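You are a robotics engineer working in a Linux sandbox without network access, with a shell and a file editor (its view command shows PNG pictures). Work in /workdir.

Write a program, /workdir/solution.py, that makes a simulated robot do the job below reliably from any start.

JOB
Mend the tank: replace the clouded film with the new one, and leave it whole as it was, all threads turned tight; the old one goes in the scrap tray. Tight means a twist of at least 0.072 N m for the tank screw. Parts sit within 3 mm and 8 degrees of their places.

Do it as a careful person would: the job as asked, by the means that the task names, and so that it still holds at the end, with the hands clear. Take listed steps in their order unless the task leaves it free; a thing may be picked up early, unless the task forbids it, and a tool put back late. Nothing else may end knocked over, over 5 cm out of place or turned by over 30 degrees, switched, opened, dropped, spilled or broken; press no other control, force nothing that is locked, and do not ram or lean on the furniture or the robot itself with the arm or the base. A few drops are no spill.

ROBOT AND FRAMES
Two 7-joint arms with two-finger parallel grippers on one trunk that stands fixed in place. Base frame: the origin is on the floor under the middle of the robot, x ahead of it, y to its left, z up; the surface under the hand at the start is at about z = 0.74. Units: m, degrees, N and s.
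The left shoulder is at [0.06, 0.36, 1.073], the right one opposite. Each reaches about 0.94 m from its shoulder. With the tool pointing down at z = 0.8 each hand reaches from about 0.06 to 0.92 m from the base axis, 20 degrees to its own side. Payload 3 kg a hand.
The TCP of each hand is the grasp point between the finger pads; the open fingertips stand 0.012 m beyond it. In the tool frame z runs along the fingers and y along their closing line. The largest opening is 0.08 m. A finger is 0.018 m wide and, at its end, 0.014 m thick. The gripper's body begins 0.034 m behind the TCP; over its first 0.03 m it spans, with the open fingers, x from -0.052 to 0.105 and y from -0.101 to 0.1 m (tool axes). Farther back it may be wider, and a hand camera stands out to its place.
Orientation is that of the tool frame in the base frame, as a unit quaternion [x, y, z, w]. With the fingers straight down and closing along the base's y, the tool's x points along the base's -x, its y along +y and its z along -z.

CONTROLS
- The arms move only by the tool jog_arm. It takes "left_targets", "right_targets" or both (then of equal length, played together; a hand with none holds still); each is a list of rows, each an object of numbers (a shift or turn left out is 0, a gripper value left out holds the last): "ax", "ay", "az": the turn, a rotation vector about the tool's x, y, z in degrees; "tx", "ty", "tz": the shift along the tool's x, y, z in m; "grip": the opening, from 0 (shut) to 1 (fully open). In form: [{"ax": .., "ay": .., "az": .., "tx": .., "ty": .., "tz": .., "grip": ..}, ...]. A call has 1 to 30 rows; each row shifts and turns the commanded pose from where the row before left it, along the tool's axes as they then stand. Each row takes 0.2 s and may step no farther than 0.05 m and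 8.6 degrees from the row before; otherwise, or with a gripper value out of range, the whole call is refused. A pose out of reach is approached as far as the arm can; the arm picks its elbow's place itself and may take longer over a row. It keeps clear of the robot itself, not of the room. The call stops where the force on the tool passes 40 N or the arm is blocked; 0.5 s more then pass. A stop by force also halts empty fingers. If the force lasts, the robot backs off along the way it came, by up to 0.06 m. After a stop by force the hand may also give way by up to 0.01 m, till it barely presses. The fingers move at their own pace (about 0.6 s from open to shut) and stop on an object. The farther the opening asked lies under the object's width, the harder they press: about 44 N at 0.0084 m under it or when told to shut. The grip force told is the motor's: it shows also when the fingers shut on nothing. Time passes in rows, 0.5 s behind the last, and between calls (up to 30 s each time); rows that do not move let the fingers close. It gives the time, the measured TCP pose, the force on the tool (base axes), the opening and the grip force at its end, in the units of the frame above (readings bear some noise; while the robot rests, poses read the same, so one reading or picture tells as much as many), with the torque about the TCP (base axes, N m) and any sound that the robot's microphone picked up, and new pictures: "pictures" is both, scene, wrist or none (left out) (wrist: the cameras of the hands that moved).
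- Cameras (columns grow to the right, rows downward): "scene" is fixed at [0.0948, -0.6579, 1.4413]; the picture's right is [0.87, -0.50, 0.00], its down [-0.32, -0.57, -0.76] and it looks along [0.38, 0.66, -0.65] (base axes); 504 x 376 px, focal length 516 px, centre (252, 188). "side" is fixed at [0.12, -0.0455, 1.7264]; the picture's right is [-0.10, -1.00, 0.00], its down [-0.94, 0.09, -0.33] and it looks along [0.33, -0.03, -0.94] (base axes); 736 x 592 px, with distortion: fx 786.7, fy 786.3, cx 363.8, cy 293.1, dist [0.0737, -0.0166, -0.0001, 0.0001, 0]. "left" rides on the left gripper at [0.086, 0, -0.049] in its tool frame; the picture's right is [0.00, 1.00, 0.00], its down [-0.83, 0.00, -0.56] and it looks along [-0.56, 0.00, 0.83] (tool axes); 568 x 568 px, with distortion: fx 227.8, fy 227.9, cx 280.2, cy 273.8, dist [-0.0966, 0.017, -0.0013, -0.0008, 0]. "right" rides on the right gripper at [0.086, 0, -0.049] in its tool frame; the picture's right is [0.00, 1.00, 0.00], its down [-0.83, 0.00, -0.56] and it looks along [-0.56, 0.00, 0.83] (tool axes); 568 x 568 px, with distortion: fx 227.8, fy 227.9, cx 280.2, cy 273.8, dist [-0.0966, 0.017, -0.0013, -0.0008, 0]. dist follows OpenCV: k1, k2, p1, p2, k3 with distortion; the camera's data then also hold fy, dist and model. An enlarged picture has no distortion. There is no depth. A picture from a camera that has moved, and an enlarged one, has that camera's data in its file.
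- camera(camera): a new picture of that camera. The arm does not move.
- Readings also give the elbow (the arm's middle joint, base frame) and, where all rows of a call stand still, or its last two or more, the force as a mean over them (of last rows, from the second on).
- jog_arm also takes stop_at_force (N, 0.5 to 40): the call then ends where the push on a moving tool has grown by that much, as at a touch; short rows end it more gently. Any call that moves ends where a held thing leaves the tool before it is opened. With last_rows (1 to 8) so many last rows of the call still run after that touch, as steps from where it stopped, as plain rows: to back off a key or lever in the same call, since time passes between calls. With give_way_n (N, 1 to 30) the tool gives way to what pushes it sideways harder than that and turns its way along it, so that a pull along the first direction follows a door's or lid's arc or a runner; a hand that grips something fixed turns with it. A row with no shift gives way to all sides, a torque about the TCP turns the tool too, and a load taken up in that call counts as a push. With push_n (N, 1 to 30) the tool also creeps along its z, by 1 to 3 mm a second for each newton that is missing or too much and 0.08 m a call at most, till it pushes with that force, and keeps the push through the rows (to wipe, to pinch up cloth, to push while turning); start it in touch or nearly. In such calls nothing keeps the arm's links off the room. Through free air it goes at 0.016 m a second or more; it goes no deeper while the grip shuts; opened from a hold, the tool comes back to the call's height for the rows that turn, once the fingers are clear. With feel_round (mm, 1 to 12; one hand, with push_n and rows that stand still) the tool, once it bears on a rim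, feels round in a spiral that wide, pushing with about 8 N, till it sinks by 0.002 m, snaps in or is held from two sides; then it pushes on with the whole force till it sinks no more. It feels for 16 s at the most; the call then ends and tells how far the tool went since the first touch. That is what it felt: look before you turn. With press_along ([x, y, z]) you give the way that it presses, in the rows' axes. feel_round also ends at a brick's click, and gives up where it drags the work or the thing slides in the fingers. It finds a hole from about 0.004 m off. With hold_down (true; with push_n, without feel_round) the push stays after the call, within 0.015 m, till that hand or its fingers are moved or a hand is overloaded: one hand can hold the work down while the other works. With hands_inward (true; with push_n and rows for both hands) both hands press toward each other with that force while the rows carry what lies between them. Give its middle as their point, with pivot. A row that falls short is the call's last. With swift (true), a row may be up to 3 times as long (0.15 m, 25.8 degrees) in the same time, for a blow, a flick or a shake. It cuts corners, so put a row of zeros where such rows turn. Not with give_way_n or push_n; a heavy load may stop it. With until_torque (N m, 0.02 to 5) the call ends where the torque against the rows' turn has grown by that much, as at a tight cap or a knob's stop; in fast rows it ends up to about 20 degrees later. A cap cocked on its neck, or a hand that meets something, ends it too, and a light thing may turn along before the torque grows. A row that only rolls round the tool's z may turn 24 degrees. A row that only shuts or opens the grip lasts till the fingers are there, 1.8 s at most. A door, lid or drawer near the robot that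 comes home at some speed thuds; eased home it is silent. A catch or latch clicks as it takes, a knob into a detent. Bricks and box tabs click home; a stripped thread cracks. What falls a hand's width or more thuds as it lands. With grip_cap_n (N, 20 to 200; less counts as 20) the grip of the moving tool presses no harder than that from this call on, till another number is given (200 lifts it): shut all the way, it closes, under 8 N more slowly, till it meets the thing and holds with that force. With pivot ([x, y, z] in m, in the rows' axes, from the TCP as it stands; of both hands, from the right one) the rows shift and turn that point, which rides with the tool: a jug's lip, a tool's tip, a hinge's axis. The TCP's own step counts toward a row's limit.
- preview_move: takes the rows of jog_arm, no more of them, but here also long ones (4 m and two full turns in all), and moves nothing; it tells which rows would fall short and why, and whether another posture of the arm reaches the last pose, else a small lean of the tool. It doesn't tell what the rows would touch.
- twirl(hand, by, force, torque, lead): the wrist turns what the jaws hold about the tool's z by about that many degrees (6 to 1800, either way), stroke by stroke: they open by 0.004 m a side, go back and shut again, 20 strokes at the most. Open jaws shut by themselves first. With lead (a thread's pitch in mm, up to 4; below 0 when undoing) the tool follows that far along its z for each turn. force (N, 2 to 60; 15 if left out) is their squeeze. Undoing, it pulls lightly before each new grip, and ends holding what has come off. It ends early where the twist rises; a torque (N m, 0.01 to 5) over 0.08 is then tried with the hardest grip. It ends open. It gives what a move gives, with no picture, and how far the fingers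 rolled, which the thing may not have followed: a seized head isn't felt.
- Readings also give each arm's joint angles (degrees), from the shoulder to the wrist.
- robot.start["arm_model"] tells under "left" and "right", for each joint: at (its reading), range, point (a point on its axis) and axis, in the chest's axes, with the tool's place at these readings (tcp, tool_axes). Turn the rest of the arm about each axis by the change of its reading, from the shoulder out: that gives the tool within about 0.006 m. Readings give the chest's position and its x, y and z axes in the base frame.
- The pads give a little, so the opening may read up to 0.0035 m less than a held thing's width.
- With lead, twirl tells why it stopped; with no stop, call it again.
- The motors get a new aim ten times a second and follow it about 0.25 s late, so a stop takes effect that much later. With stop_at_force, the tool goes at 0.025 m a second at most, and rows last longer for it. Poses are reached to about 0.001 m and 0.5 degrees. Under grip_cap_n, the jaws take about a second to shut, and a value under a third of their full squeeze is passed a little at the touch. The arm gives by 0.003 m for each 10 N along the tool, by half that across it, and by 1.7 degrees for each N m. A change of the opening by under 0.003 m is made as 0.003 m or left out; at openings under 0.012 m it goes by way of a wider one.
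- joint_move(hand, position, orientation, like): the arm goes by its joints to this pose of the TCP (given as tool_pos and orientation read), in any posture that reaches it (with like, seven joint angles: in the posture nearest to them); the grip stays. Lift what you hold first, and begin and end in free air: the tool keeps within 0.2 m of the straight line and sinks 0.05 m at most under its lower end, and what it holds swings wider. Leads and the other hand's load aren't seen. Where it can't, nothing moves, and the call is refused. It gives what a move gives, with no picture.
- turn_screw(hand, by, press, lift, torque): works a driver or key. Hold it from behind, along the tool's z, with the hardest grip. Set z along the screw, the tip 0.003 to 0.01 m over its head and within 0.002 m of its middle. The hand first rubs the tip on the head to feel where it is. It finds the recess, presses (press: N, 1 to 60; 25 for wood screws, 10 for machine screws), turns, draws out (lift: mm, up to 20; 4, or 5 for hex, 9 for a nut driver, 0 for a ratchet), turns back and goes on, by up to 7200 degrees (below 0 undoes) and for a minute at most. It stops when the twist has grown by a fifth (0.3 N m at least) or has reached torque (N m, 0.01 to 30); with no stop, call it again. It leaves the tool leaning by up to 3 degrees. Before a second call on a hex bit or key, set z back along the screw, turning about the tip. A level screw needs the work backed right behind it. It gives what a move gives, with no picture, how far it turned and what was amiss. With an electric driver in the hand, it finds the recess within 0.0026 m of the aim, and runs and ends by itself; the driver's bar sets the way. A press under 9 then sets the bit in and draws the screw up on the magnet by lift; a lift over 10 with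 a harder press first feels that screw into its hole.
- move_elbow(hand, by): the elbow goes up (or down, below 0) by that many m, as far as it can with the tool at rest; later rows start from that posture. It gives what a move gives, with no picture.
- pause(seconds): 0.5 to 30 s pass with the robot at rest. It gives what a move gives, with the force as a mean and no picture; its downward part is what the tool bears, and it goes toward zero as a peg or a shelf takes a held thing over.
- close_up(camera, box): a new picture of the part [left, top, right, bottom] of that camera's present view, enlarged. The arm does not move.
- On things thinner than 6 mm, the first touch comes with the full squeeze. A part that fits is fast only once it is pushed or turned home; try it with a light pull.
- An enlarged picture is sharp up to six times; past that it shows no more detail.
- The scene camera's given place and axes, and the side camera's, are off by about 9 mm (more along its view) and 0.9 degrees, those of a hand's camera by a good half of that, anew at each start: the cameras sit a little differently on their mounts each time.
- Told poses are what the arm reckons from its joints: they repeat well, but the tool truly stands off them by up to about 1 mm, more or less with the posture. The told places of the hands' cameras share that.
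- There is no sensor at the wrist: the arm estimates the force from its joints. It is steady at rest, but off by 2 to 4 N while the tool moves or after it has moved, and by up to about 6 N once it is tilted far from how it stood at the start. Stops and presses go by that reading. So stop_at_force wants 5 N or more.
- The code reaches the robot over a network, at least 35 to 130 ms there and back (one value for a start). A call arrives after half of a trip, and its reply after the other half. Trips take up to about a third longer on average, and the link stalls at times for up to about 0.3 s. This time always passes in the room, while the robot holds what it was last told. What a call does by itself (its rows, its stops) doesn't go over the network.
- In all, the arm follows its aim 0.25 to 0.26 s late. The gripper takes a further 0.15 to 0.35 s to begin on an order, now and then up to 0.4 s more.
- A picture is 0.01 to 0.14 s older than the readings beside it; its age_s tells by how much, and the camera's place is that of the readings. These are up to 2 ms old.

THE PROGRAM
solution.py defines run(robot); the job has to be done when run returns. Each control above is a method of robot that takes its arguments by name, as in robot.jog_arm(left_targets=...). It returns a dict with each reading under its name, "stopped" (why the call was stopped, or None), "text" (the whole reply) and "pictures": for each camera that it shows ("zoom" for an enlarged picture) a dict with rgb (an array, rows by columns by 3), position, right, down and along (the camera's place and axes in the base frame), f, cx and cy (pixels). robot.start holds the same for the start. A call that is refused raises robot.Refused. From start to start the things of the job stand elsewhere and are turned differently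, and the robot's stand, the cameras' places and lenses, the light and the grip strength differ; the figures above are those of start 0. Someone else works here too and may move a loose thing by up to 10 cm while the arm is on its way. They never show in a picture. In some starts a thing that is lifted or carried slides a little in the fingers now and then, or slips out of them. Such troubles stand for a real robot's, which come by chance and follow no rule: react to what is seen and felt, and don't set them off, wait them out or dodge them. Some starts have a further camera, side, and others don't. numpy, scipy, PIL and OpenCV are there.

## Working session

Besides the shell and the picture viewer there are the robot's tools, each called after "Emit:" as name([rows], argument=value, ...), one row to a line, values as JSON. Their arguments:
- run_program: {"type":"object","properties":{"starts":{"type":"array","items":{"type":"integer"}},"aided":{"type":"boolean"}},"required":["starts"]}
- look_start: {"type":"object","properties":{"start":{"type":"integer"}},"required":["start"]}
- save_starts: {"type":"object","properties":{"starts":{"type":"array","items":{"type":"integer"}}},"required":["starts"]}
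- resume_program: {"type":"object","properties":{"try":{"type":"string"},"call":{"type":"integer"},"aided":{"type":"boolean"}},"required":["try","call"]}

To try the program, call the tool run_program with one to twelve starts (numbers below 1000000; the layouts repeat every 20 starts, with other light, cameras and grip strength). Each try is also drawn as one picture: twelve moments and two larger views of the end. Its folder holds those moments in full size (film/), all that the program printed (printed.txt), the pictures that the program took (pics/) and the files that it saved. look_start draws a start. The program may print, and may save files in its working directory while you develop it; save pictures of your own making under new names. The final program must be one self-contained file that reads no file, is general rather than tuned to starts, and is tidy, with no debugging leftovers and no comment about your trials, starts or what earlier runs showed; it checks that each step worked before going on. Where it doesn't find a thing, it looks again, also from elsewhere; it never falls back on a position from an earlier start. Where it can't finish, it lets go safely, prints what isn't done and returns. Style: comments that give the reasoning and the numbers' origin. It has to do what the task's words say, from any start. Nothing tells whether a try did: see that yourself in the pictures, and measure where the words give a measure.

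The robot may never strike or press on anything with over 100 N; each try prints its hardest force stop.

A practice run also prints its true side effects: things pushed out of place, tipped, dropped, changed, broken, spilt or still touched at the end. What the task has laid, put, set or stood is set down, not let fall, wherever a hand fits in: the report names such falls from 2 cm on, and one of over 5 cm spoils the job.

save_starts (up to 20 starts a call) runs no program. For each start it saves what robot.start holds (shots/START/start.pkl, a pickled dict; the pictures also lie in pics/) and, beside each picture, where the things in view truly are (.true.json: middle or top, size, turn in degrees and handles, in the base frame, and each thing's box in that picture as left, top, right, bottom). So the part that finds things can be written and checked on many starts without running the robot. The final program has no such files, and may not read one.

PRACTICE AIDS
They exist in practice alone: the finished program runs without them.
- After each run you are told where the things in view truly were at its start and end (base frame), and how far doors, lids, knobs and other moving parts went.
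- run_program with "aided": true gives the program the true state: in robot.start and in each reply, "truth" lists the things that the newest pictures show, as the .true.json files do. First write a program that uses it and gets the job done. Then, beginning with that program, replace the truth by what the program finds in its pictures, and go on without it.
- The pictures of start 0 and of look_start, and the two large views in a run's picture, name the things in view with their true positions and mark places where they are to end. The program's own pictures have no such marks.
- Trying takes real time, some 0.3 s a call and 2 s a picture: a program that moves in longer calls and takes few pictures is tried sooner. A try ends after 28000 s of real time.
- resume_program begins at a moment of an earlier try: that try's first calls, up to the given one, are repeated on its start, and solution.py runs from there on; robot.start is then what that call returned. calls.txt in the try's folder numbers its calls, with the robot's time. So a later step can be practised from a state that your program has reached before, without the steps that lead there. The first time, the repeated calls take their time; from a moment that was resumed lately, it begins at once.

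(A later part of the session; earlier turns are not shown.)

```bash
cd /workdir && cat dev/p5_job.py
```

```text
# ---------------------------------------------------------------------------
# The job
# ---------------------------------------------------------------------------
STROKE = (-180, 20)                      # the left hand's yaw at the two ends of a stroke on a screw
MID_STROKE = -80
SCREW_GAPE = 15 * MM                     # the fingers' opening between strokes
CLEAR_Z = BODY_TOP + PIN_H + 9 * MM      # a part's foot this high clears the pins even if it sags on the way
RING_UP = FILM_H + RING_H                # the ring's top face over the body's
FED = SCREW_TIP - HEAD_H / 2 - THREAD    # the tip's depth in the ring when it stands on its thread
TIGHT = 0.072                            # N m, as the job asks
# Where a screw's tip is tried, in steps along the tool's x and y.  The camera tells y better than x.
TAPS = sorted(((x, y, 0) for x in range(-2, 3) for y in (-1, 0, 1)), key=lambda t: np.hypot(0.7 * t[0], t[1]))
IN_HAND = pose((0, 0, HEAD_IN_HAND))
SCREW_CARRY_Z = BODY_TOP + RING_UP + 42 * MM       # the TCP this high keeps a held screw 9 mm over the others' heads
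SEARCH_Z = 0.87                          # the fingertips pass 12 mm over the screwdriver, the board's tallest thing
# Places on the board, in the tank's frame: x to the left, y toward the robot.
PARKING = (-0.02, 0.145, 0)              # the free field before the tank
SPARE = (0.015, 0.145, 0)                # room for a screw there, inside the parked ring's window
SCREWDRIVER = (-0.167, 0.195, 0)
ATTEMPTS = 6


class Job:
    def __init__(self, robot):
        self.left, self.right = Hand(robot, 'left'), Hand(robot, 'right')
        self.tank = None                 # the body's top face, as last seen
        self.ring = None                 # the ring's top face, on the tank or off it
        self.strip = None
        self.last_held = None            # where a screw was last known to be in the fingers
        self.head_z = {}                 # the TCP's height when it touches each screw's head, screwed home

    # -- finding -------------------------------------------------------------
    def find_tank(self):
        hand = self.left
        self.right.rest(0.0)
        for x, y in ((0.42, 0.3), (0.42, 0.12), (0.55, 0.3)):
            hand.travel(upright((x, y, 1.06)), 1.06)
            for M in RING.spot(hand.view()):
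                self.tank = facing(M, pose(R=rot('z', 90)))
                return
        raise Trouble('no tank is in sight')

    def calibrate(self, hand):
        """Find the camera's true mount by looking at the ring from six sides, 0.14 m off."""
        s = hand.inward
        for _ in range(3):
            ring = raised(self.tank, RING_UP)
            middle = ring[:3, 3]
            hand.mount, views, poses = np.eye(4), [], []
            for R in (rot('z', -20 * s), rot('z', 60 * s), rot('z', 130 * s), rot('z', 90 * s) @ rot('y', 18),
                      rot('x', 20 * s), rot('y', -15)):
                hand.fly(pose(middle - R @ DOWN @ (0, 0, 0.14), R @ DOWN))
                view = hand.view(carry(ring, corners(HALF_L + 0.015, HALF_W + 0.015)) if views else None)
                guesses = [ring] + [facing(M, ring) for M in RING.spot(view)]
                M, share = max((RING.fit(view, guess, 20 * MM) for guess in guesses), key=lambda fit: fit[1])
                dbg_fit(view, RING, ring, M, share)  #DBG
                if share > GOOD_FIT + 0.1:
                    views.append(view)
                    poses.append(M)
                    hand.mount, ring, spread = solve_mount(views, poses)
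                    middle = ring[:3, 3]
            if len(views) >= 4:
                dbg('CAL', hand.side, len(views), 'mount', vec(hand.mount), 'ring', vec(ring), 'spread %.2f' % (spread * 1000))  #DBG
                if spread < 0.6 * MM:                      # sound fits agree within 0.3 mm
                    self.ring, self.tank = ring, raised(level(ring), -RING_UP)
                    return
            hand.rest(self.tank[1, 3])
            self.find_tank()
        raise Trouble(f'the {hand.side} camera does not show the clamp ring clearly')

    def search(self, hand, part, near):
        """Look for a part from several places around the point `near`."""
        for shift in ((0, 0, 0), (-0.08, -0.08 * hand.inward, 0.06), (-0.08, 0.08 * hand.inward, 0.06)):
            hand.travel(upright(np.array([*near[:2], 0.97]) + shift), 0.95)
            for rough in part.spot(hand.view()):
                view = hand.view(carry(rough, corners(0.125, 0.085)))
                for lean in [(0, 0)] + [(12, 0), (-12, 0), (0, 8), (0, -8)] * bool(part.grips):
                    M, share = part.fit(view, rough @ pose(R=rot('xy', lean)), 14 * MM)
                    dbg_fit(view, part, rough, M, share)  #DBG
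                    if share > GOOD_FIT + 0.1:
                        return M
        raise Trouble(f'the {part.name} is nowhere in sight')

    def locate(self, hand, part, M):
        """The pose of a part that should be at M: as seen from here, or else after a search."""
        found = hand.see(part, M)
        return facing(self.search(hand, part, M[:3, 3]), M) if found is None else found

    # -- moving parts --------------------------------------------------------
    def awkwardness(self, hand, G):
        """How ill a hand pose suits the arm and the room; each term is 1 where it starts to matter."""
        roll = abs(hand.yaw(G) - 70 * hand.inward) / 160
        reach = (np.linalg.norm(G[:2, 3] - (0.06, -0.36 * hand.inward)) - 0.74) / 0.03
        gripper = carry(G, [(0.105, 0, -0.05), (0, 0.1, -0.05), (0, -0.1, -0.05)])
        leaflet = (gripper[:, 0].max() - self.tank[0, 3] - 0.11) / 0.02
        beside = (np.abs(carry(inv(self.tank), G[:3, 3])[:2]) - (HALF_L, HALF_W)).max()
        tank = (0.04 - beside) / 0.005 if G[2, 3] < self.tank[2, 3] + TIP else 0
        return roll ** 2 + max(reach, 0) + max(leaflet, 0) + max(tank, 0) + 5 * self.near_screwdriver(G)

    def near_screwdriver(self, G):
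        """Whether the screwdriver stands under the gripper's body or within 25 mm of it."""
        x, y, _ = carry(inv(G) @ self.tank, SCREWDRIVER)
        return -0.077 < x < 0.13 and abs(y) < 0.125

    def choose_grip(self, hand, part, M, rank):
        """The part's pose (of its two) and the grip: the easiest, or the next one after it."""
        choices = [(P, grip) for P in (M, M @ HALF_TURN) for grip in part.grips]
        if part is OLD_FILM:
            # The tab on the right, or in the tray the far one, away from the screwdriver.
            choices.sort(key=lambda c: (c[0] @ c[1])[:2, 3] @ (-3, 1))
        else:
            choices.sort(key=lambda c: self.awkwardness(hand, c[0] @ c[1]))
        dbg('GRIPS', [(round(hand.yaw(P @ g)), round(self.awkwardness(hand, P @ g), 2)) for P, g in choices])  #DBG
        return choices[rank % 2]

    def pick_up(self, hand, part, M, grip):
        """Take a part that lies at M, and lift it clear.  Returns its pose in the hand."""
        hand.grip(part.gape)
        hand.travel(raised(M @ grip, 25 * MM), CLEAR_Z + 50 * MM)
        M = hand.see(part, M)
        if M is None:
            raise Trouble(f'the {part.name} is no longer where it was')
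        G = (level(M) if tilt(M) < 1 else M) @ grip
        hand.fly(G @ pose((0, 0, -14 * MM)))
        if not hand.reach(G):
            raise Trouble(f'the fingers met something on their way to the {part.name}')
        if not hand.holds(part.width, hand.grip(0)):
            raise Trouble(f'the fingers missed the {part.name}')
        # The free end may sag, so the lift is checked by eye before the part goes sideways.
        held = inv(grip)
        for _ in range(3):
            foot = carry(hand.pose @ held, corners(z=-part.thickness))[:, 2].min()
            lifted = raised(hand.aim, max(CLEAR_Z - foot, 5 * MM))
            self.hold_on(hand, part, hand.go(lifted, step=4 * MM, stop_at_force=15))
            held = self.in_hand(hand, part, held)
            if carry(hand.pose @ held, corners(z=-part.thickness))[:, 2].min() > CLEAR_Z - 3 * MM:
                return held
            holes = [(*xy, 0) for xy in SCREW_XY]
            if part is RING and (carry(hand.pose @ held, holes) - carry(M, holes))[:, 2].min() < 2 * THREAD:
                break                                      # a screw still has its thread and holds that corner down
        raise Trouble(f'the {part.name} does not come up freely')

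    @staticmethod
    def hold_on(hand, part, moved):
        if not moved or hand.opening < part.width - 2.7 * MM:
            raise Trouble(f'the {part.name} slipped or was held back')

    @staticmethod
    def in_hand(hand, part, held):
        """The part's pose in the hand, which was `held` before it could slide."""
        for off in (5 * MM, 15 * MM):
            M = hand.see(part, hand.pose @ held, off)
            if M is not None:
                dbg('HELD', part.name, vec(inv(held) @ inv(hand.pose) @ M))  #DBG
                return inv(hand.pose) @ M
        raise Trouble(f'the {part.name} is not seen in the hand')

    def put_down(self, hand, part, held, goal):
        """Carry the part over the goal, see how it sits in the fingers now, and lower it.

        If it comes to rest too high, as on a pin, it is lifted and tried a little to the side.
        Returns None when it is down, or else its pose in the hand, which still holds it up."""
        height = CLEAR_Z + part.thickness - goal[2, 3]
        # The board slides under about 11 N, so a brush against the tank has to stop the hand before that.
        if not hand.fly(raised(goal, height) @ inv(held), step=0.025, pivot=held[:3, 3], stop_at_force=9):
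            self.hold_on(hand, part, hand.go(raised(hand.aim, 10 * MM), step=4 * MM, stop_at_force=15))
            return self.in_hand(hand, part, held)
        for aside in (0, 0, 0.8 * MM, -0.8 * MM):
            held = self.in_hand(hand, part, held)
            down = goal @ pose((0, aside, 0)) @ inv(held)
            self.hold_on(hand, part, hand.fly(raised(down, min(height, 20 * MM)), step=0.015))
            dbg('AIM', part.name, vec(inv(goal) @ hand.pose @ held))  #DBG
            landed = hand.go(raised(down, -0.5 * MM), step=2 * MM, stop_at_force=8)
            M = hand.see(part, hand.pose @ held)
            dbg('LANDED', part.name, landed, None if M is None else vec(inv(goal) @ M))  #DBG
            if M is not None and carry(M, corners())[:, 2].max() < goal[2, 3] + 4 * MM:
                hand.grip(part.gape)
                hand.fly(raised(hand.aim, 25 * MM))
                return None
            self.hold_on(hand, part, hand.go(raised(down, height), step=4 * MM))
        return self.in_hand(hand, part, held)

    def move(self, hand, part, M, find_goal, is_home, refuge=None):
        """Move a part that lies at M.  `find_goal` gives its goal for its pose and the chosen grip.

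        A part that won't go down at its goal waits at the `refuge` while the goal is measured anew."""
        for attempt in range(ATTEMPTS):
            try:
                M, grip = self.choose_grip(hand, part, M, attempt // 3)
                goal = find_goal(M, grip, attempt)
                held = self.put_down(hand, part, self.pick_up(hand, part, M, grip), goal)
                if held is not None and refuge is not None:
                    print(f'the {part.name} does not go down; putting it back')
                    goal = min(refuge, refuge @ HALF_TURN, key=lambda P: self.awkwardness(hand, P @ grip))
                    held = self.put_down(hand, part, held, goal)
                if held is not None:
                    raise Trouble(f'the {part.name} does not go down')
                M = goal
            except Trouble as trouble:
                print(f'{trouble}; looking again')
                hand.let_go(part.gape)
            M = self.locate(hand, part, M)
            if is_home(M):
                return M
        raise Trouble(f'the {part.name} did not get to its place')

    def over_tank(self, M):
        return np.linalg.norm(M[:2, 3] - self.tank[:2, 3]) < 0.09

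    def measure_tank(self, part, height, hand_pose):
        """See the tank from where the hand will hold the next part, so that the arm's errors cancel."""
        hand = self.left
        M = raised(self.tank, height)
        for _ in range(3):
            hand.travel(raised(M @ hand_pose, 25 * MM), CLEAR_Z + 50 * MM)
            found = hand.see(part, M)
            if found is not None:
                self.tank = raised(level(found), -height)
                return
            M = level(facing(self.search(hand, part, M[:3, 3]), M))
        raise Trouble(f'the {part.name} is not seen from close by')

    def sits(self, M, height):
        seat = raised(self.tank, height)
        dbg('SITS', vec(inv(seat) @ facing(M, seat)))  #DBG
        return gap(facing(M, seat), seat) < 3 * MM

    # -- screws --------------------------------------------------------------
    def over_hole(self, part, M, xy):
        """Bring the left hand over a hole of a part that lies at about M.  Returns its pose as seen from there."""
        hand = self.left
        for _ in range(3):
            above = upright(carry(M, (*xy, TIP + 30 * MM)), MID_STROKE)
            hand.travel(above, above[2, 3])
            found = hand.see(part, M, resting=True)
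            if found is not None:
                return found
            M = facing(self.search(hand, part, M[:3, 3]), M)
        raise Trouble(f'the {part.name} is not seen from close by')

    def over_screw(self, i):
        """Bring the left hand over a screw hole of the ring.  Returns the middle of its mouth."""
        self.ring = self.over_hole(RING, self.ring, SCREW_XY[i])
        return carry(self.ring, (*SCREW_XY[i], 0))

    def touch_head(self, spot, rise):
        """The TCP's height with the shut fingers on a screw's head, which stands about `rise` proud."""
        hand = self.left
        top = upright(spot + (0, 0, TIP + HEAD_H + rise), MID_STROKE)
        above = raised(top, 6 * MM)
        # Aiming 2.5 mm too low makes the arm give way with about 8 N.
        hand.run(hand.line(hand.aim, above) + [0.0] + hand.line(above, raised(top, -2.5 * MM), step=2 * MM))
        while hand.pose[2, 3] < hand.aim[2, 3] + 1.2 * MM and hand.aim[2, 3] > spot[2] + TIP - 2 * MM:
            hand.go(raised(hand.aim, -2 * MM), step=2 * MM)
        z = hand.pose[2, 3]
        hand.run(hand.line(hand.aim, above) + [SCREW_GAPE])
        return z

    def rise(self, i, spot, expected):
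        """How far a screw stands above where it was when home, to about 0.3 mm."""
        return self.touch_head(spot, expected) - self.head_z[i]

    def at_head(self, i, spot, yaw):
        """The hand's pose around a screw's head, the fingertips 1.2 mm over the ring."""
        return upright((*spot[:2], self.head_z[i] - HEAD_H + 1.2 * MM), yaw)

    def regrip(self, low):
        """Steps that let go of a head, roll back clear of the ring, and take the head again at `low`."""
< truncated lines 269-446 >
... # -- fallen screws -------------------------------------------------------
    def set_aside(self):
        """Lay a screw that is still in the fingers where there is room to take it anew.

        The hand turns so that one that pointed toward the camera can next be taken from its other end."""
        hand = self.left
        if hand.loaded:
            spot = upright((*carry(self.tank, SPARE)[:2], SCREW_CARRY_Z), 30)
            if hand.go(raised(hand.aim, SCREW_CARRY_Z - hand.aim[2, 3]), step=4 * MM, stop_at_force=15):
                hand.go(spot, step=0.025)
            self.last_held = hand.pose[:3, 3]
            hand.let_go(hand.opening + 8 * MM)

    def look_down(self, points, side):
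        """A close-up of points on the board, from where the camera would be with the hand over them at yaw `side`.

        The hand itself keeps to what the wrist can turn, and away from the leaflet, the trunk and the other arm."""
        yaw = np.clip(self.left.yaw(upright((0, 0, 0), side)), -170, 30)
        place = np.mean(points, 0) + (upright((0, 0, 0), side) - upright((0, 0, 0), yaw))[:3, :3] @ CAMERA[:3, 3]
        x, y = np.clip(place[:2] - self.tank[:2, 3], (-0.2, -0.12), (0.02, 0.35)) + self.tank[:2, 3]
        self.left.travel(upright((x, y, SEARCH_Z), yaw), SEARCH_Z)
        return self.left.view(points)

    def measure_screw(self, view, head, axis):
        """The head and axis of a screw seen in one picture, from two more; None if they show no screw.

        They are taken from the head's side if possible: its recess is crisp, while from the tip's
        side the screw is easily mistaken for its shadow."""
        ray = at_height(view, head, np.arange(TABLE_Z, BODY_TOP + RING_UP + 20 * MM, 0.7 * MM))
        across = unit(np.cross(axis, ray[-1] - ray[0]))
        ways = Rotation.from_rotvec(np.radians(np.arange(-45, 46, 9))[:, None] * across).apply(axis)    # all look alike
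        way = np.degrees(np.arctan2(axis[1], axis[0])) if abs(axis[2]) < 0.8 else -50
        eyes, heads, tips = [], [], []
        for turn in (50, -50, 130, -130):
            view = self.look_down(ray, way + turn)
            keep(view, 'side', ray=ray, ways=ways)  #DBG
            fit = free_screw(view, glitter_map(view, head), np.repeat(ray, len(ways), 0), np.tile(ways, (len(ray), 1)))
            if fit:
                eyes.append(view.eye[:3, 3])
                heads.append(fit[1])
                tips.append(fit[1] + SCREW_TIP * fit[2])
            if len(eyes) == 2:
                (head, miss), (tip, _) = meeting_point(eyes, heads), meeting_point(eyes, tips)
                dbg('MEASURED', len(eyes), head * 1000, unit(tip - head), 'miss %.2f length %.1f' % (miss * 1000, np.linalg.norm(tip - head) * 1000))  #DBG
                floor = BOARD_Z if self.over_board(head) else TABLE_Z
                # Lettering lies flat on the board, and a pin or a corner is too short.
                if (miss > 2 * MM or abs(np.linalg.norm(tip - head) - SCREW_TIP) > 5 * MM
                        or max(head[2], tip[2]) < floor + 2 * MM):
                    return None
                return np.array([*head[:2], max(head[2], floor + HEAD_D / 2)]), unit(tip - head)
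        return None

    def over_board(self, point, verge=0.0):
        x, y, _ = carry(inv(self.tank), point)
        return abs(x) < 0.33 + verge and -0.095 - verge < y < 0.235 + verge

    def find_fallen_screw(self):
        """Search the board patch by patch, outward from where a screw was last held; then from another side."""
        self.left.grip(0.08)
        placed = [carry(self.ring, (*xy, SCREW_TIP - self.ring_depth())) for xy in SCREW_XY]
        placed += [carry(self.tank, (*xy, PIN_H - 8 * MM)) for xy in PIN_XY]
        if self.strip is not None:
            placed += [carry(self.strip, (*xy, SCREW_TIP - STRIP_H)) for xy in SOCKET_XY]
        placed = np.array(placed)

        def is_placed(view, head, axis):
            apart = np.linalg.norm(at_height(view, head, placed[:, 2]) - placed, axis=1)
            return abs(axis[2]) > 0.8 and apart.min() < 5 * MM
        for yaw, shift in ((0, 0), (-90, 35 * MM)):
            offsets = square(0.63, 0.07) + (shift, shift, 0)
            for offset in sorted(offsets, key=np.linalg.norm):
                centre = offset + (*self.last_held[:2], BOARD_Z + 4 * MM)
                if not self.over_board(centre, 0.04) or centre[1] < self.tank[1, 3] - 0.22:
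                    continue
                view = self.look_down(centre + corners(35 * MM, 35 * MM), yaw)
                keep(view, 'tile', centre=centre)  #DBG
                for head, axis in fallen_screws(view, centre):
                    screw = None if is_placed(view, head, axis) else self.measure_screw(view, head, axis)
                    if screw and not is_placed(view, *screw):
                        return screw
        raise Lost('a screw is nowhere in sight')

    def highest(self, points):
        """The height of the tallest known thing at these points."""
        def within(M, half):
            return (np.abs(carry(inv(M), points)[:, :2]) < half).all(1)
        outline = within(self.tank, (HALF_L, HALF_W))
        tops = [(BODY_TOP + FILM_H, outline),
                (BODY_TOP + FILM_H + TAB_TOP, within(self.tank, (TAB_X + TAB_T, TAB_HALF_W)) & ~outline),
                (self.ring[2, 3], within(self.ring, (HALF_L, HALF_W)) & ~within(self.ring, WINDOW))]
        if self.strip is not None:
            tops.append((BOARD_Z + STRIP_H, within(self.strip, STRIP_HALF)))
        return max([TABLE_Z] + [z for z, there in tops if there.any()])

    def screw_grips(self, head, axis):
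        """Ways to grip a fallen screw with the fingers down, best first: the hand's poses and the gapes.

        A lying screw can be fed only if it is held by the head and points away from the camera.  The other
        grips serve to move it; those square to the board fit along any wall, whichever way the screw lies."""
        way = np.degrees(np.arctan2(axis[1], axis[0]))
        middle = np.array([*(head + 7.6 * MM * axis)[:2], head[2]])
        if axis[2] < -0.9:
            choices, point, gape = [], head, 18 * MM
        else:
            choices, point, gape = [(head, way, 0, 18 * MM), (head, way + 180, 0, 18 * MM)], middle, 28 * MM
        choices += [(point, heading(self.tank) - turn, shift * MM, gape) for shift in (0, 6, -6) for turn in (180, 90)]
        for point, yaw, shift, gape in choices:
            G = upright(point, yaw) @ pose((shift, 0, -HEAD_IN_HAND - 0.5 * MM))
            fingertips = carry(G, square(1, 0.25) * (9.5 * MM, gape / 2 + 14.5 * MM, 0) + (0, 0, TIP))
            has_room = self.highest(fingertips) < head[2] - MM and not self.near_screwdriver(G)
            if has_room and -190 < self.left.yaw(G) < 45:
                yield G, gape

    def take_fallen_screw(self):
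        hand = self.left
        head, axis = self.find_fallen_screw()
        self.last_held = head
        if axis[2] > 0.8:
            # One that stands on its head is pushed over, toward the free field.
            push = 20 * MM * unit((carry(self.tank, SPARE) - head) * (1, 1, 0) + (MM, 0, 0))
            start, end = (upright(head + (0, 0, TIP + 12 * MM) + k * push, MID_STROKE) for k in (-1.2, -0.1))
            hand.grip(0)
            hand.travel(raised(start, 25 * MM), SEARCH_Z)
            if hand.reach(start):
                hand.go(end, step=3 * MM, stop_at_force=7)
            raise Trouble('a screw stood on its head')
        for G, gape in self.screw_grips(head, axis):
            hand.grip(gape)
            hand.travel(raised(G, 15 * MM if head[2] > BODY_TOP else 30 * MM), SCREW_CARRY_Z + 30 * MM)
            if hand.reach(G) and hand.pose[2, 3] < G[2, 3] + 1.5 * MM:
                hand.grip(0)
                self.carry_screw(raised(G, SCREW_CARRY_Z - G[2, 3]), step=6 * MM, stop_at_force=15)
                return
            hand.fly(raised(hand.aim, 20 * MM))
        raise Trouble('the fingers find no room around a screw')

    # -- driving screws in ---------------------------------------------------
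    def start_screw(self, i):
        """Drive a screw in to about 0.6 mm short of home, so that the ring can still settle."""
        spot = self.bring_screw(i, self.ring_hole, self.socket)
        rise = self.rise(i, spot, THREAD)
        if rise < -1.5 * MM:
            raise Trouble('a screw is missing')
        if rise > 1.5 * MM:
            self.turn_screw(i, spot, min(rise - 0.5 * MM, 2.65 * MM) / PITCH)
            if self.rise(i, spot, 1 * MM) > 1.5 * MM:
                raise Trouble('a screw does not take its thread')

    def tighten_screw(self, i):
        """Turn a screw home, prove the twist at the wrist, and go on until the pads slip."""
        hand = self.left
        spot = self.over_screw(i)
        self.turn_screw(i, spot, max(self.rise(i, spot, 0.5 * MM), 0) / PITCH + 0.4)
        if abs(self.rise(i, spot, 0)) > PITCH:
            raise Trouble('a screw is not home')
        hand.run(self.regrip(self.at_head(i, spot, MID_STROKE)))
        squeeze = hand.reading('grasp_force')
        hand.reply = hand.robot.twirl(hand=hand.side, by=360, force=60, torque=TIGHT, lead=PITCH / MM)
        hand.aim = hand.pose
        reason = hand.reply['stopped']
        dbg('TORQUE', i, reason, hand.reply['fingers rolled'], 'squeeze', squeeze)  #DBG
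        self.leave_screw()
        # The pads slip at 0.1 to 0.2 N m, by the grip's strength; that adds a safe margin.
        self.turn_screw(i, spot, 0.6)
        if squeeze < 28:
            self.twist_head(i, spot, 60)
        if 'torque' not in (reason or ''):
            raise Trouble('a screw is not tight yet')

    def each_screw(self, step):
        """Do a step for every screw, crosswise; one that fails doesn't keep the others from it."""
        failed = None
        for i in range(len(SCREW_XY)):
            for attempt in range(ATTEMPTS):
                try:
                    step(i)
                    break
                except Trouble as trouble:
                    print(f'{trouble}; trying again')
                    self.left.let_go(SCREW_GAPE)
                    if attempt == ATTEMPTS - 1 or isinstance(trouble, Lost):
                        failed = trouble
                        break
        if failed:
            raise failed

    # -- the steps -----------------------------------------------------------
    def get_ready(self):
        self.find_tank()
        self.left.rest(self.tank[1, 3])
        self.calibrate(self.right)
        self.right.rest(self.tank[1, 3])
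        self.calibrate(self.left)

    def undo_screws(self):
        self.each_screw(self.undo_screw)

    def park_ring(self):
        """The loose screws hang in the ring and come along; on the board they stand up in it."""
        self.tank = raised(level(self.ring), -RING_UP)
        spot = self.tank @ pose(PARKING)
        spot[2, 3] = BOARD_Z + RING_H

        def find_goal(M, grip, attempt):
            if attempt and self.sits(M, RING_UP):
                self.each_screw(self.loosen_screw)
            return spot
        self.ring = facing(self.move(self.left, RING, self.ring, find_goal,
                                     lambda M: gap(facing(M, spot), spot) < 15 * MM), spot)
        # A screw that had jumped out could lie on the film, so they are counted before that is moved.
        self.last_held = spot[:3, 3]
        self.each_screw(lambda i: self.bring_screw(i, self.ring_hole))

    def scrap_old_film(self):
        hand = self.right
        self.left.rest(self.tank[1, 3])
        tray = self.tank @ pose((-0.2, 0.03, 0))

        def find_goal(*_):
            nonlocal tray
            tray = level(facing(self.search(hand, TRAY, tray[:3, 3]), HALF_TURN))
            return tray @ pose((3 * MM, 0, TRAY_FLOOR + FILM_H - TRAY_H))

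        def is_home(M):
            find_goal()
            inside = carry(inv(tray) @ M, corners(TAB_X, HALF_W))
            return (np.abs(inside[:, :2]) < TRAY_HALF).all() and inside[:, 2].max() < -8 * MM
        self.move(hand, OLD_FILM, raised(self.tank, FILM_H), find_goal, is_home)
        hand.rest(self.tank[1, 3])

    def fit_new_film(self):
        hand = self.left

        def find_goal(M, grip, attempt):
            if not self.over_tank(M):
                hand.grip(NEW_FILM.gape)
                self.measure_tank(BODY, 0, raised(grip, FILM_H))
            return raised(self.tank, FILM_H)
        film = self.search(hand, NEW_FILM, self.tank[:3, 3] + (-0.05, 0.22, 0))
        self.move(hand, NEW_FILM, film, find_goal, lambda M: self.sits(M, FILM_H), level(film))

    def stow_screws(self):
        """Screws that hang in the ring would land on the film and be pushed out, so they wait in the strip."""
        self.left.grip(0.08)
        self.strip = facing(self.search(self.left, STRIP, self.tank[:3, 3] + (-0.15, 0.2, 0)), self.tank)
        self.each_screw(lambda i: self.bring_screw(i, self.socket, self.ring_hole))

    def refit_ring(self):
        def find_goal(M, grip, attempt):
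            if not self.over_tank(M):
                self.measure_tank(NEW_FILM, FILM_H, raised(grip, RING_H))
            return raised(self.tank, RING_UP)
        ring = self.move(self.left, RING, self.ring, find_goal, lambda M: self.sits(M, RING_UP), level(self.ring))
        self.ring = facing(ring, self.tank)

    def return_screws(self):
        self.each_screw(lambda i: self.bring_screw(i, self.ring_hole, self.socket))

    def start_screws(self):
        self.each_screw(self.start_screw)

    def tighten_screws(self):
        self.each_screw(self.tighten_screw)

    def clear_hands(self):
        for hand in (self.left, self.right):
            if hand.reading('grasp_force') > 10:
                hand.let_go(hand.opening + 8 * MM)
            hand.rest(0.0 if self.tank is None else self.tank[1, 3])


def run(robot):
    robot = Counted(robot)  #DBG
    job = Job(robot)
    steps = [(job.get_ready, 'find the tank'), (job.undo_screws, 'undo the screws'),
             (job.park_ring, 'take the clamp ring off'), (job.scrap_old_film, 'put the clouded film in the tray'),
             (job.fit_new_film, 'fit the new film'), (job.stow_screws, 'take the screws out of the ring'),
             (job.refit_ring, 'put the clamp ring back'), (job.return_screws, 'put the screws back'),
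             (job.start_screws, 'drive the screws in'), (job.tighten_screws, 'tighten the screws')]
    for i, (step, _) in enumerate(steps):
        dbg('STEP', _); save(job, step.__name__)  #DBG
        try:
            step()
        except (Trouble, robot.Refused) as trouble:
            print(f'Stopped: {trouble}. Not done: {", ".join(name for _, name in steps[i:])}.')
            break
    else:
        print('The tank is mended.')
    try:
        job.clear_hands()
    except (Trouble, robot.Refused) as trouble:
        print(f'The hands may not be clear: {trouble}.')
```

```bash
cd /workdir && sed -n 266,448p dev/p5_job.py
```

```text
    def regrip(self, low):
        """Steps that let go of a head, roll back clear of the ring, and take the head again at `low`."""
        hand = self.left
        high = raised(low, 6 * MM)
        here = upright(high[:3, 3], hand.yaw(hand.aim))
        return ([SCREW_GAPE] + hand.line(hand.aim, here) + hand.line(here, high, turn=24)
                + hand.line(high, low, step=3 * MM) + [0.0])

    def leave_screw(self):
        hand = self.left
        here = upright(hand.aim[:3, 3] + (0, 0, 14 * MM), hand.yaw(hand.aim))
        hand.run([SCREW_GAPE] + hand.line(hand.aim, here) + hand.line(here, upright(here[:3, 3], MID_STROKE), turn=24))

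    def turn_screw(self, i, spot, turns):
        """Turn a screw by its head, stroke by stroke; above 0 drives it in."""
        hand = self.left
        start, end = STROKE if turns < 0 else STROKE[::-1]
        count = int(360 * abs(turns) / abs(end - start) + 0.99)
        low, turned = (self.at_head(i, spot, yaw) for yaw in (start, start - 360 * turns / count))
        for _ in range(count):
            if not hand.run(self.regrip(low) + hand.line(low, turned, turn=20)) or not hand.holds(HEAD_D, hand.opening):
                raise Trouble('the fingers lost the screw')
        self.leave_screw()

    def twist_head(self, i, spot, degrees):
        """Twist the shut fingertips on a head under 30 N, which gives more torque than a weak grip does."""
        hand = self.left
        top = upright((*spot[:2], self.head_z[i] - 1 * MM), MID_STROKE + degrees / 2)
        above = raised(top, 8 * MM)
        hand.run(hand.line(hand.aim, above) + [0.0] + hand.line(above, top, step=2 * MM))
        hand.run([top] * 8 + hand.line(top, upright(top[:3, 3], MID_STROKE - degrees / 2), turn=6), push_n=30)
        hand.aim = hand.pose
        hand.fly(raised(hand.aim, 15 * MM))
        self.leave_screw()

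    def undo_screw(self, i):
        spot = self.over_screw(i)
        if i not in self.head_z:
            self.head_z[i] = self.touch_head(spot, 0)
            dbg('HEAD', i, 'z', self.head_z[i], 'vs vision %.2f' % ((self.head_z[i] - spot[2] - TIP - HEAD_H) * 1000))  #DBG
            rise = 0
        else:
            rise = self.rise(i, spot, THREAD / 2)
            if rise < PITCH:
                self.twist_head(i, spot, -60)
        # A free screw rises no more, so the turning is proved by touch just short of that.
        if rise < 2.5 * MM:
            self.turn_screw(i, spot, -(3.1 * MM - rise) / PITCH)
            rise = self.rise(i, spot, 3.1 * MM)
        if rise < 2.5 * MM:
            raise Trouble('a screw does not come loose')
        self.turn_screw(i, spot, -max(THREAD - rise, 0) / PITCH - 0.7)

    def loosen_screw(self, i):
        self.turn_screw(i, self.over_screw(i), -1)

    def ring_depth(self):
        """How deep a loose screw stands in the ring: on its thread, or on the board."""
        return FED if self.over_tank(self.ring) else RING_H

    def ring_hole(self, i):
        """Bring the left hand over a hole.  Returns its mouth, and how deep a loose screw stands in it."""
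        return self.over_screw(i), self.ring_depth()

    def socket(self, i):
        """The same for a socket of the strip."""
        self.strip = self.over_hole(STRIP, self.strip, SOCKET_XY[i])
        return carry(self.strip, (*SOCKET_XY[i], 0)), STRIP_H

    def head_in(self, mouth, depth):
        """The head of the screw in the hole under the hand, or None if it is empty."""
        return standing_screw(self.left.view([mouth, mouth + (0, 0, 12 * MM)]), mouth, depth)

    def take_screw(self, head):
        """Lift a screw out of its hole."""
        hand = self.left
        G = upright(head, MID_STROKE) @ inv(IN_HAND)
        hand.grip(SCREW_GAPE)
        hand.fly(raised(G, 12 * MM))
        if not hand.reach(G) or not hand.holds(HEAD_D, hand.grip(0)):
            raise Trouble('the fingers missed a screw')
        self.carry_screw(raised(G, STRIP_H + 5 * MM), step=4 * MM)

    def keep_screw(self):
        self.last_held = self.left.pose[:3, 3]
        if not self.left.holds(HEAD_D, self.left.opening):
            raise Trouble('a screw is no longer held by its head')

    def carry_screw(self, *poses, **options):
        arrived = self.left.go(*poses, **options)
        self.keep_screw()
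        if not arrived:
            raise Trouble('a screw was held back')

    def carry_across(self, end, height):
        """Take the held screw up to `height` at least, across, and down to the end pose."""
        height = max(height, self.left.aim[2, 3])
        self.carry_screw(*(raised(M, height - M[2, 3]) for M in (self.left.aim, end)), end, step=0.025)

    def see_screw(self):
        hand = self.left
        held = held_screw(hand.view(carry(hand.pose, [(0, 0, HEAD_IN_HAND), (0, 0, 20 * MM)])))
        if held is None:
            raise Trouble('a screw is not seen in the fingers')
        return held

    def straighten_screw(self, held):
        """Swing a screw that points away from the camera into line with the fingers, against the tank's side.

        The hand leans so that the tip meets the wall at 40 degrees or more, and then comes upright
        over the wall's edge.  The head rises meanwhile, so that the tip needn't slide far."""
        if held[0, 2] > 0 or held[0, 3] > 3 * MM:
            raise Trouble('a screw lies badly in the fingers')
        edge = self.tank @ pose((0, HALF_W, RING_UP if self.over_tank(self.ring) else FILM_H))
        start, *way = (upright(carry(edge, (0, out * MM, up * MM)), heading(edge) - 90) @ pose(R=rot('y', pitch))
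                       @ pose(-held[:3, 3]) for out, up, pitch in ((20, 8, 33), (9, 10.5, 33), (2, 11, 0), (12, 11, 0)))
        self.carry_across(start, SCREW_CARRY_Z)
        self.carry_screw(*way, step=1.5 * MM, pivot=held[:3, 3], stop_at_force=12)

    def feed_screw(self, mouth, depth):
        """Carry the held screw to a hole, and feed it in until it stands on the bottom, `depth` down."""
        hand = self.left
        hole = upright(mouth + (0, 0, SCREW_TIP), MID_STROKE)          # a screw with its tip in the mouth
        over = raised(hole, 5 * MM) @ inv(IN_HAND)
        height = over[2, 3] + 12 * MM                                  # over the other screws' heads
        self.carry_across(over, height)

        def press(place, start, end):
            """How deep the tip gets, to about 1.4 mm; arm and pads give way with 2 N a millimetre."""
            hand.go(*(raised(place, -z) @ inv(held) for z in (start, end)), step=2 * MM)
            self.keep_screw()
            dbg('TAP', tap, 'aim %.1f' % (end * 1000), 'got %.2f' % ((hole[2, 3] - (hand.pose @ held)[2, 3]) * 1000))  #DBG
            return hole[2, 3] - (hand.pose @ held)[2, 3]
        for tap in TAPS:
            held = self.see_screw()
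            if tilt(held) > 15:
                self.straighten_screw(held)
                self.carry_across(over, SCREW_CARRY_Z)
                held = self.see_screw()
            if tilt(held) > 15:
                raise Trouble('a screw does not swing into line')
            place = hole @ pose(np.multiply(tap, 1.1 * MM))
            hand.reckon(0.8)
            # A tip that meets the rim either stops the hand or swings aside.  The stub at the tip is
            # thinner than the thread, so it takes a second light push to show that both are in.
            if (press(place, -3 * MM, 3 * MM) > 1.4 * MM and angle_between(self.see_screw(), held) < 7
                    and press(place, 3 * MM, 6 * MM) > 4 * MM):
                break
            self.carry_screw(raised(place, 5 * MM) @ inv(held), step=4 * MM)
        else:
            raise Trouble('a screw does not go into its hole')
        # On through the film, whose hole may lie a little aside.  A screw that is let fall the last
        # bit can bounce out again, so it is held until it stands on the bottom.
        for tap in TAPS:
            if press(place @ pose(np.multiply(tap, 0.7 * MM)), 5.5 * MM, depth + 1.5 * MM) > depth - 1.2 * MM:
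                break
        else:
            raise Trouble('a screw does not go down')
        hand.grip(SCREW_GAPE)
        hand.fly(upright(mouth + (0, 0, TIP + 30 * MM), MID_STROKE))
        if self.head_in(mouth, depth) is None:
            raise Trouble('a screw did not stay in its hole')

    def bring_screw(self, i, target, source=None):
        """See to it that a screw stands in the target hole: from the source, or from where it fell."""
        mouth, depth = target(i)
        if self.head_in(mouth, depth) is None:
            head = None if source is None else self.head_in(*source(i))
            try:
                if head is None:
                    self.take_fallen_screw()
                else:
                    self.take_screw(head)
                self.feed_screw(mouth, depth)
            except Trouble:
                self.set_aside()
                raise
        return mouth

    # -- fallen screws -------------------------------------------------------
    def set_aside(self):
        """Lay a screw that is still in the fingers where there is room to take it anew.
```

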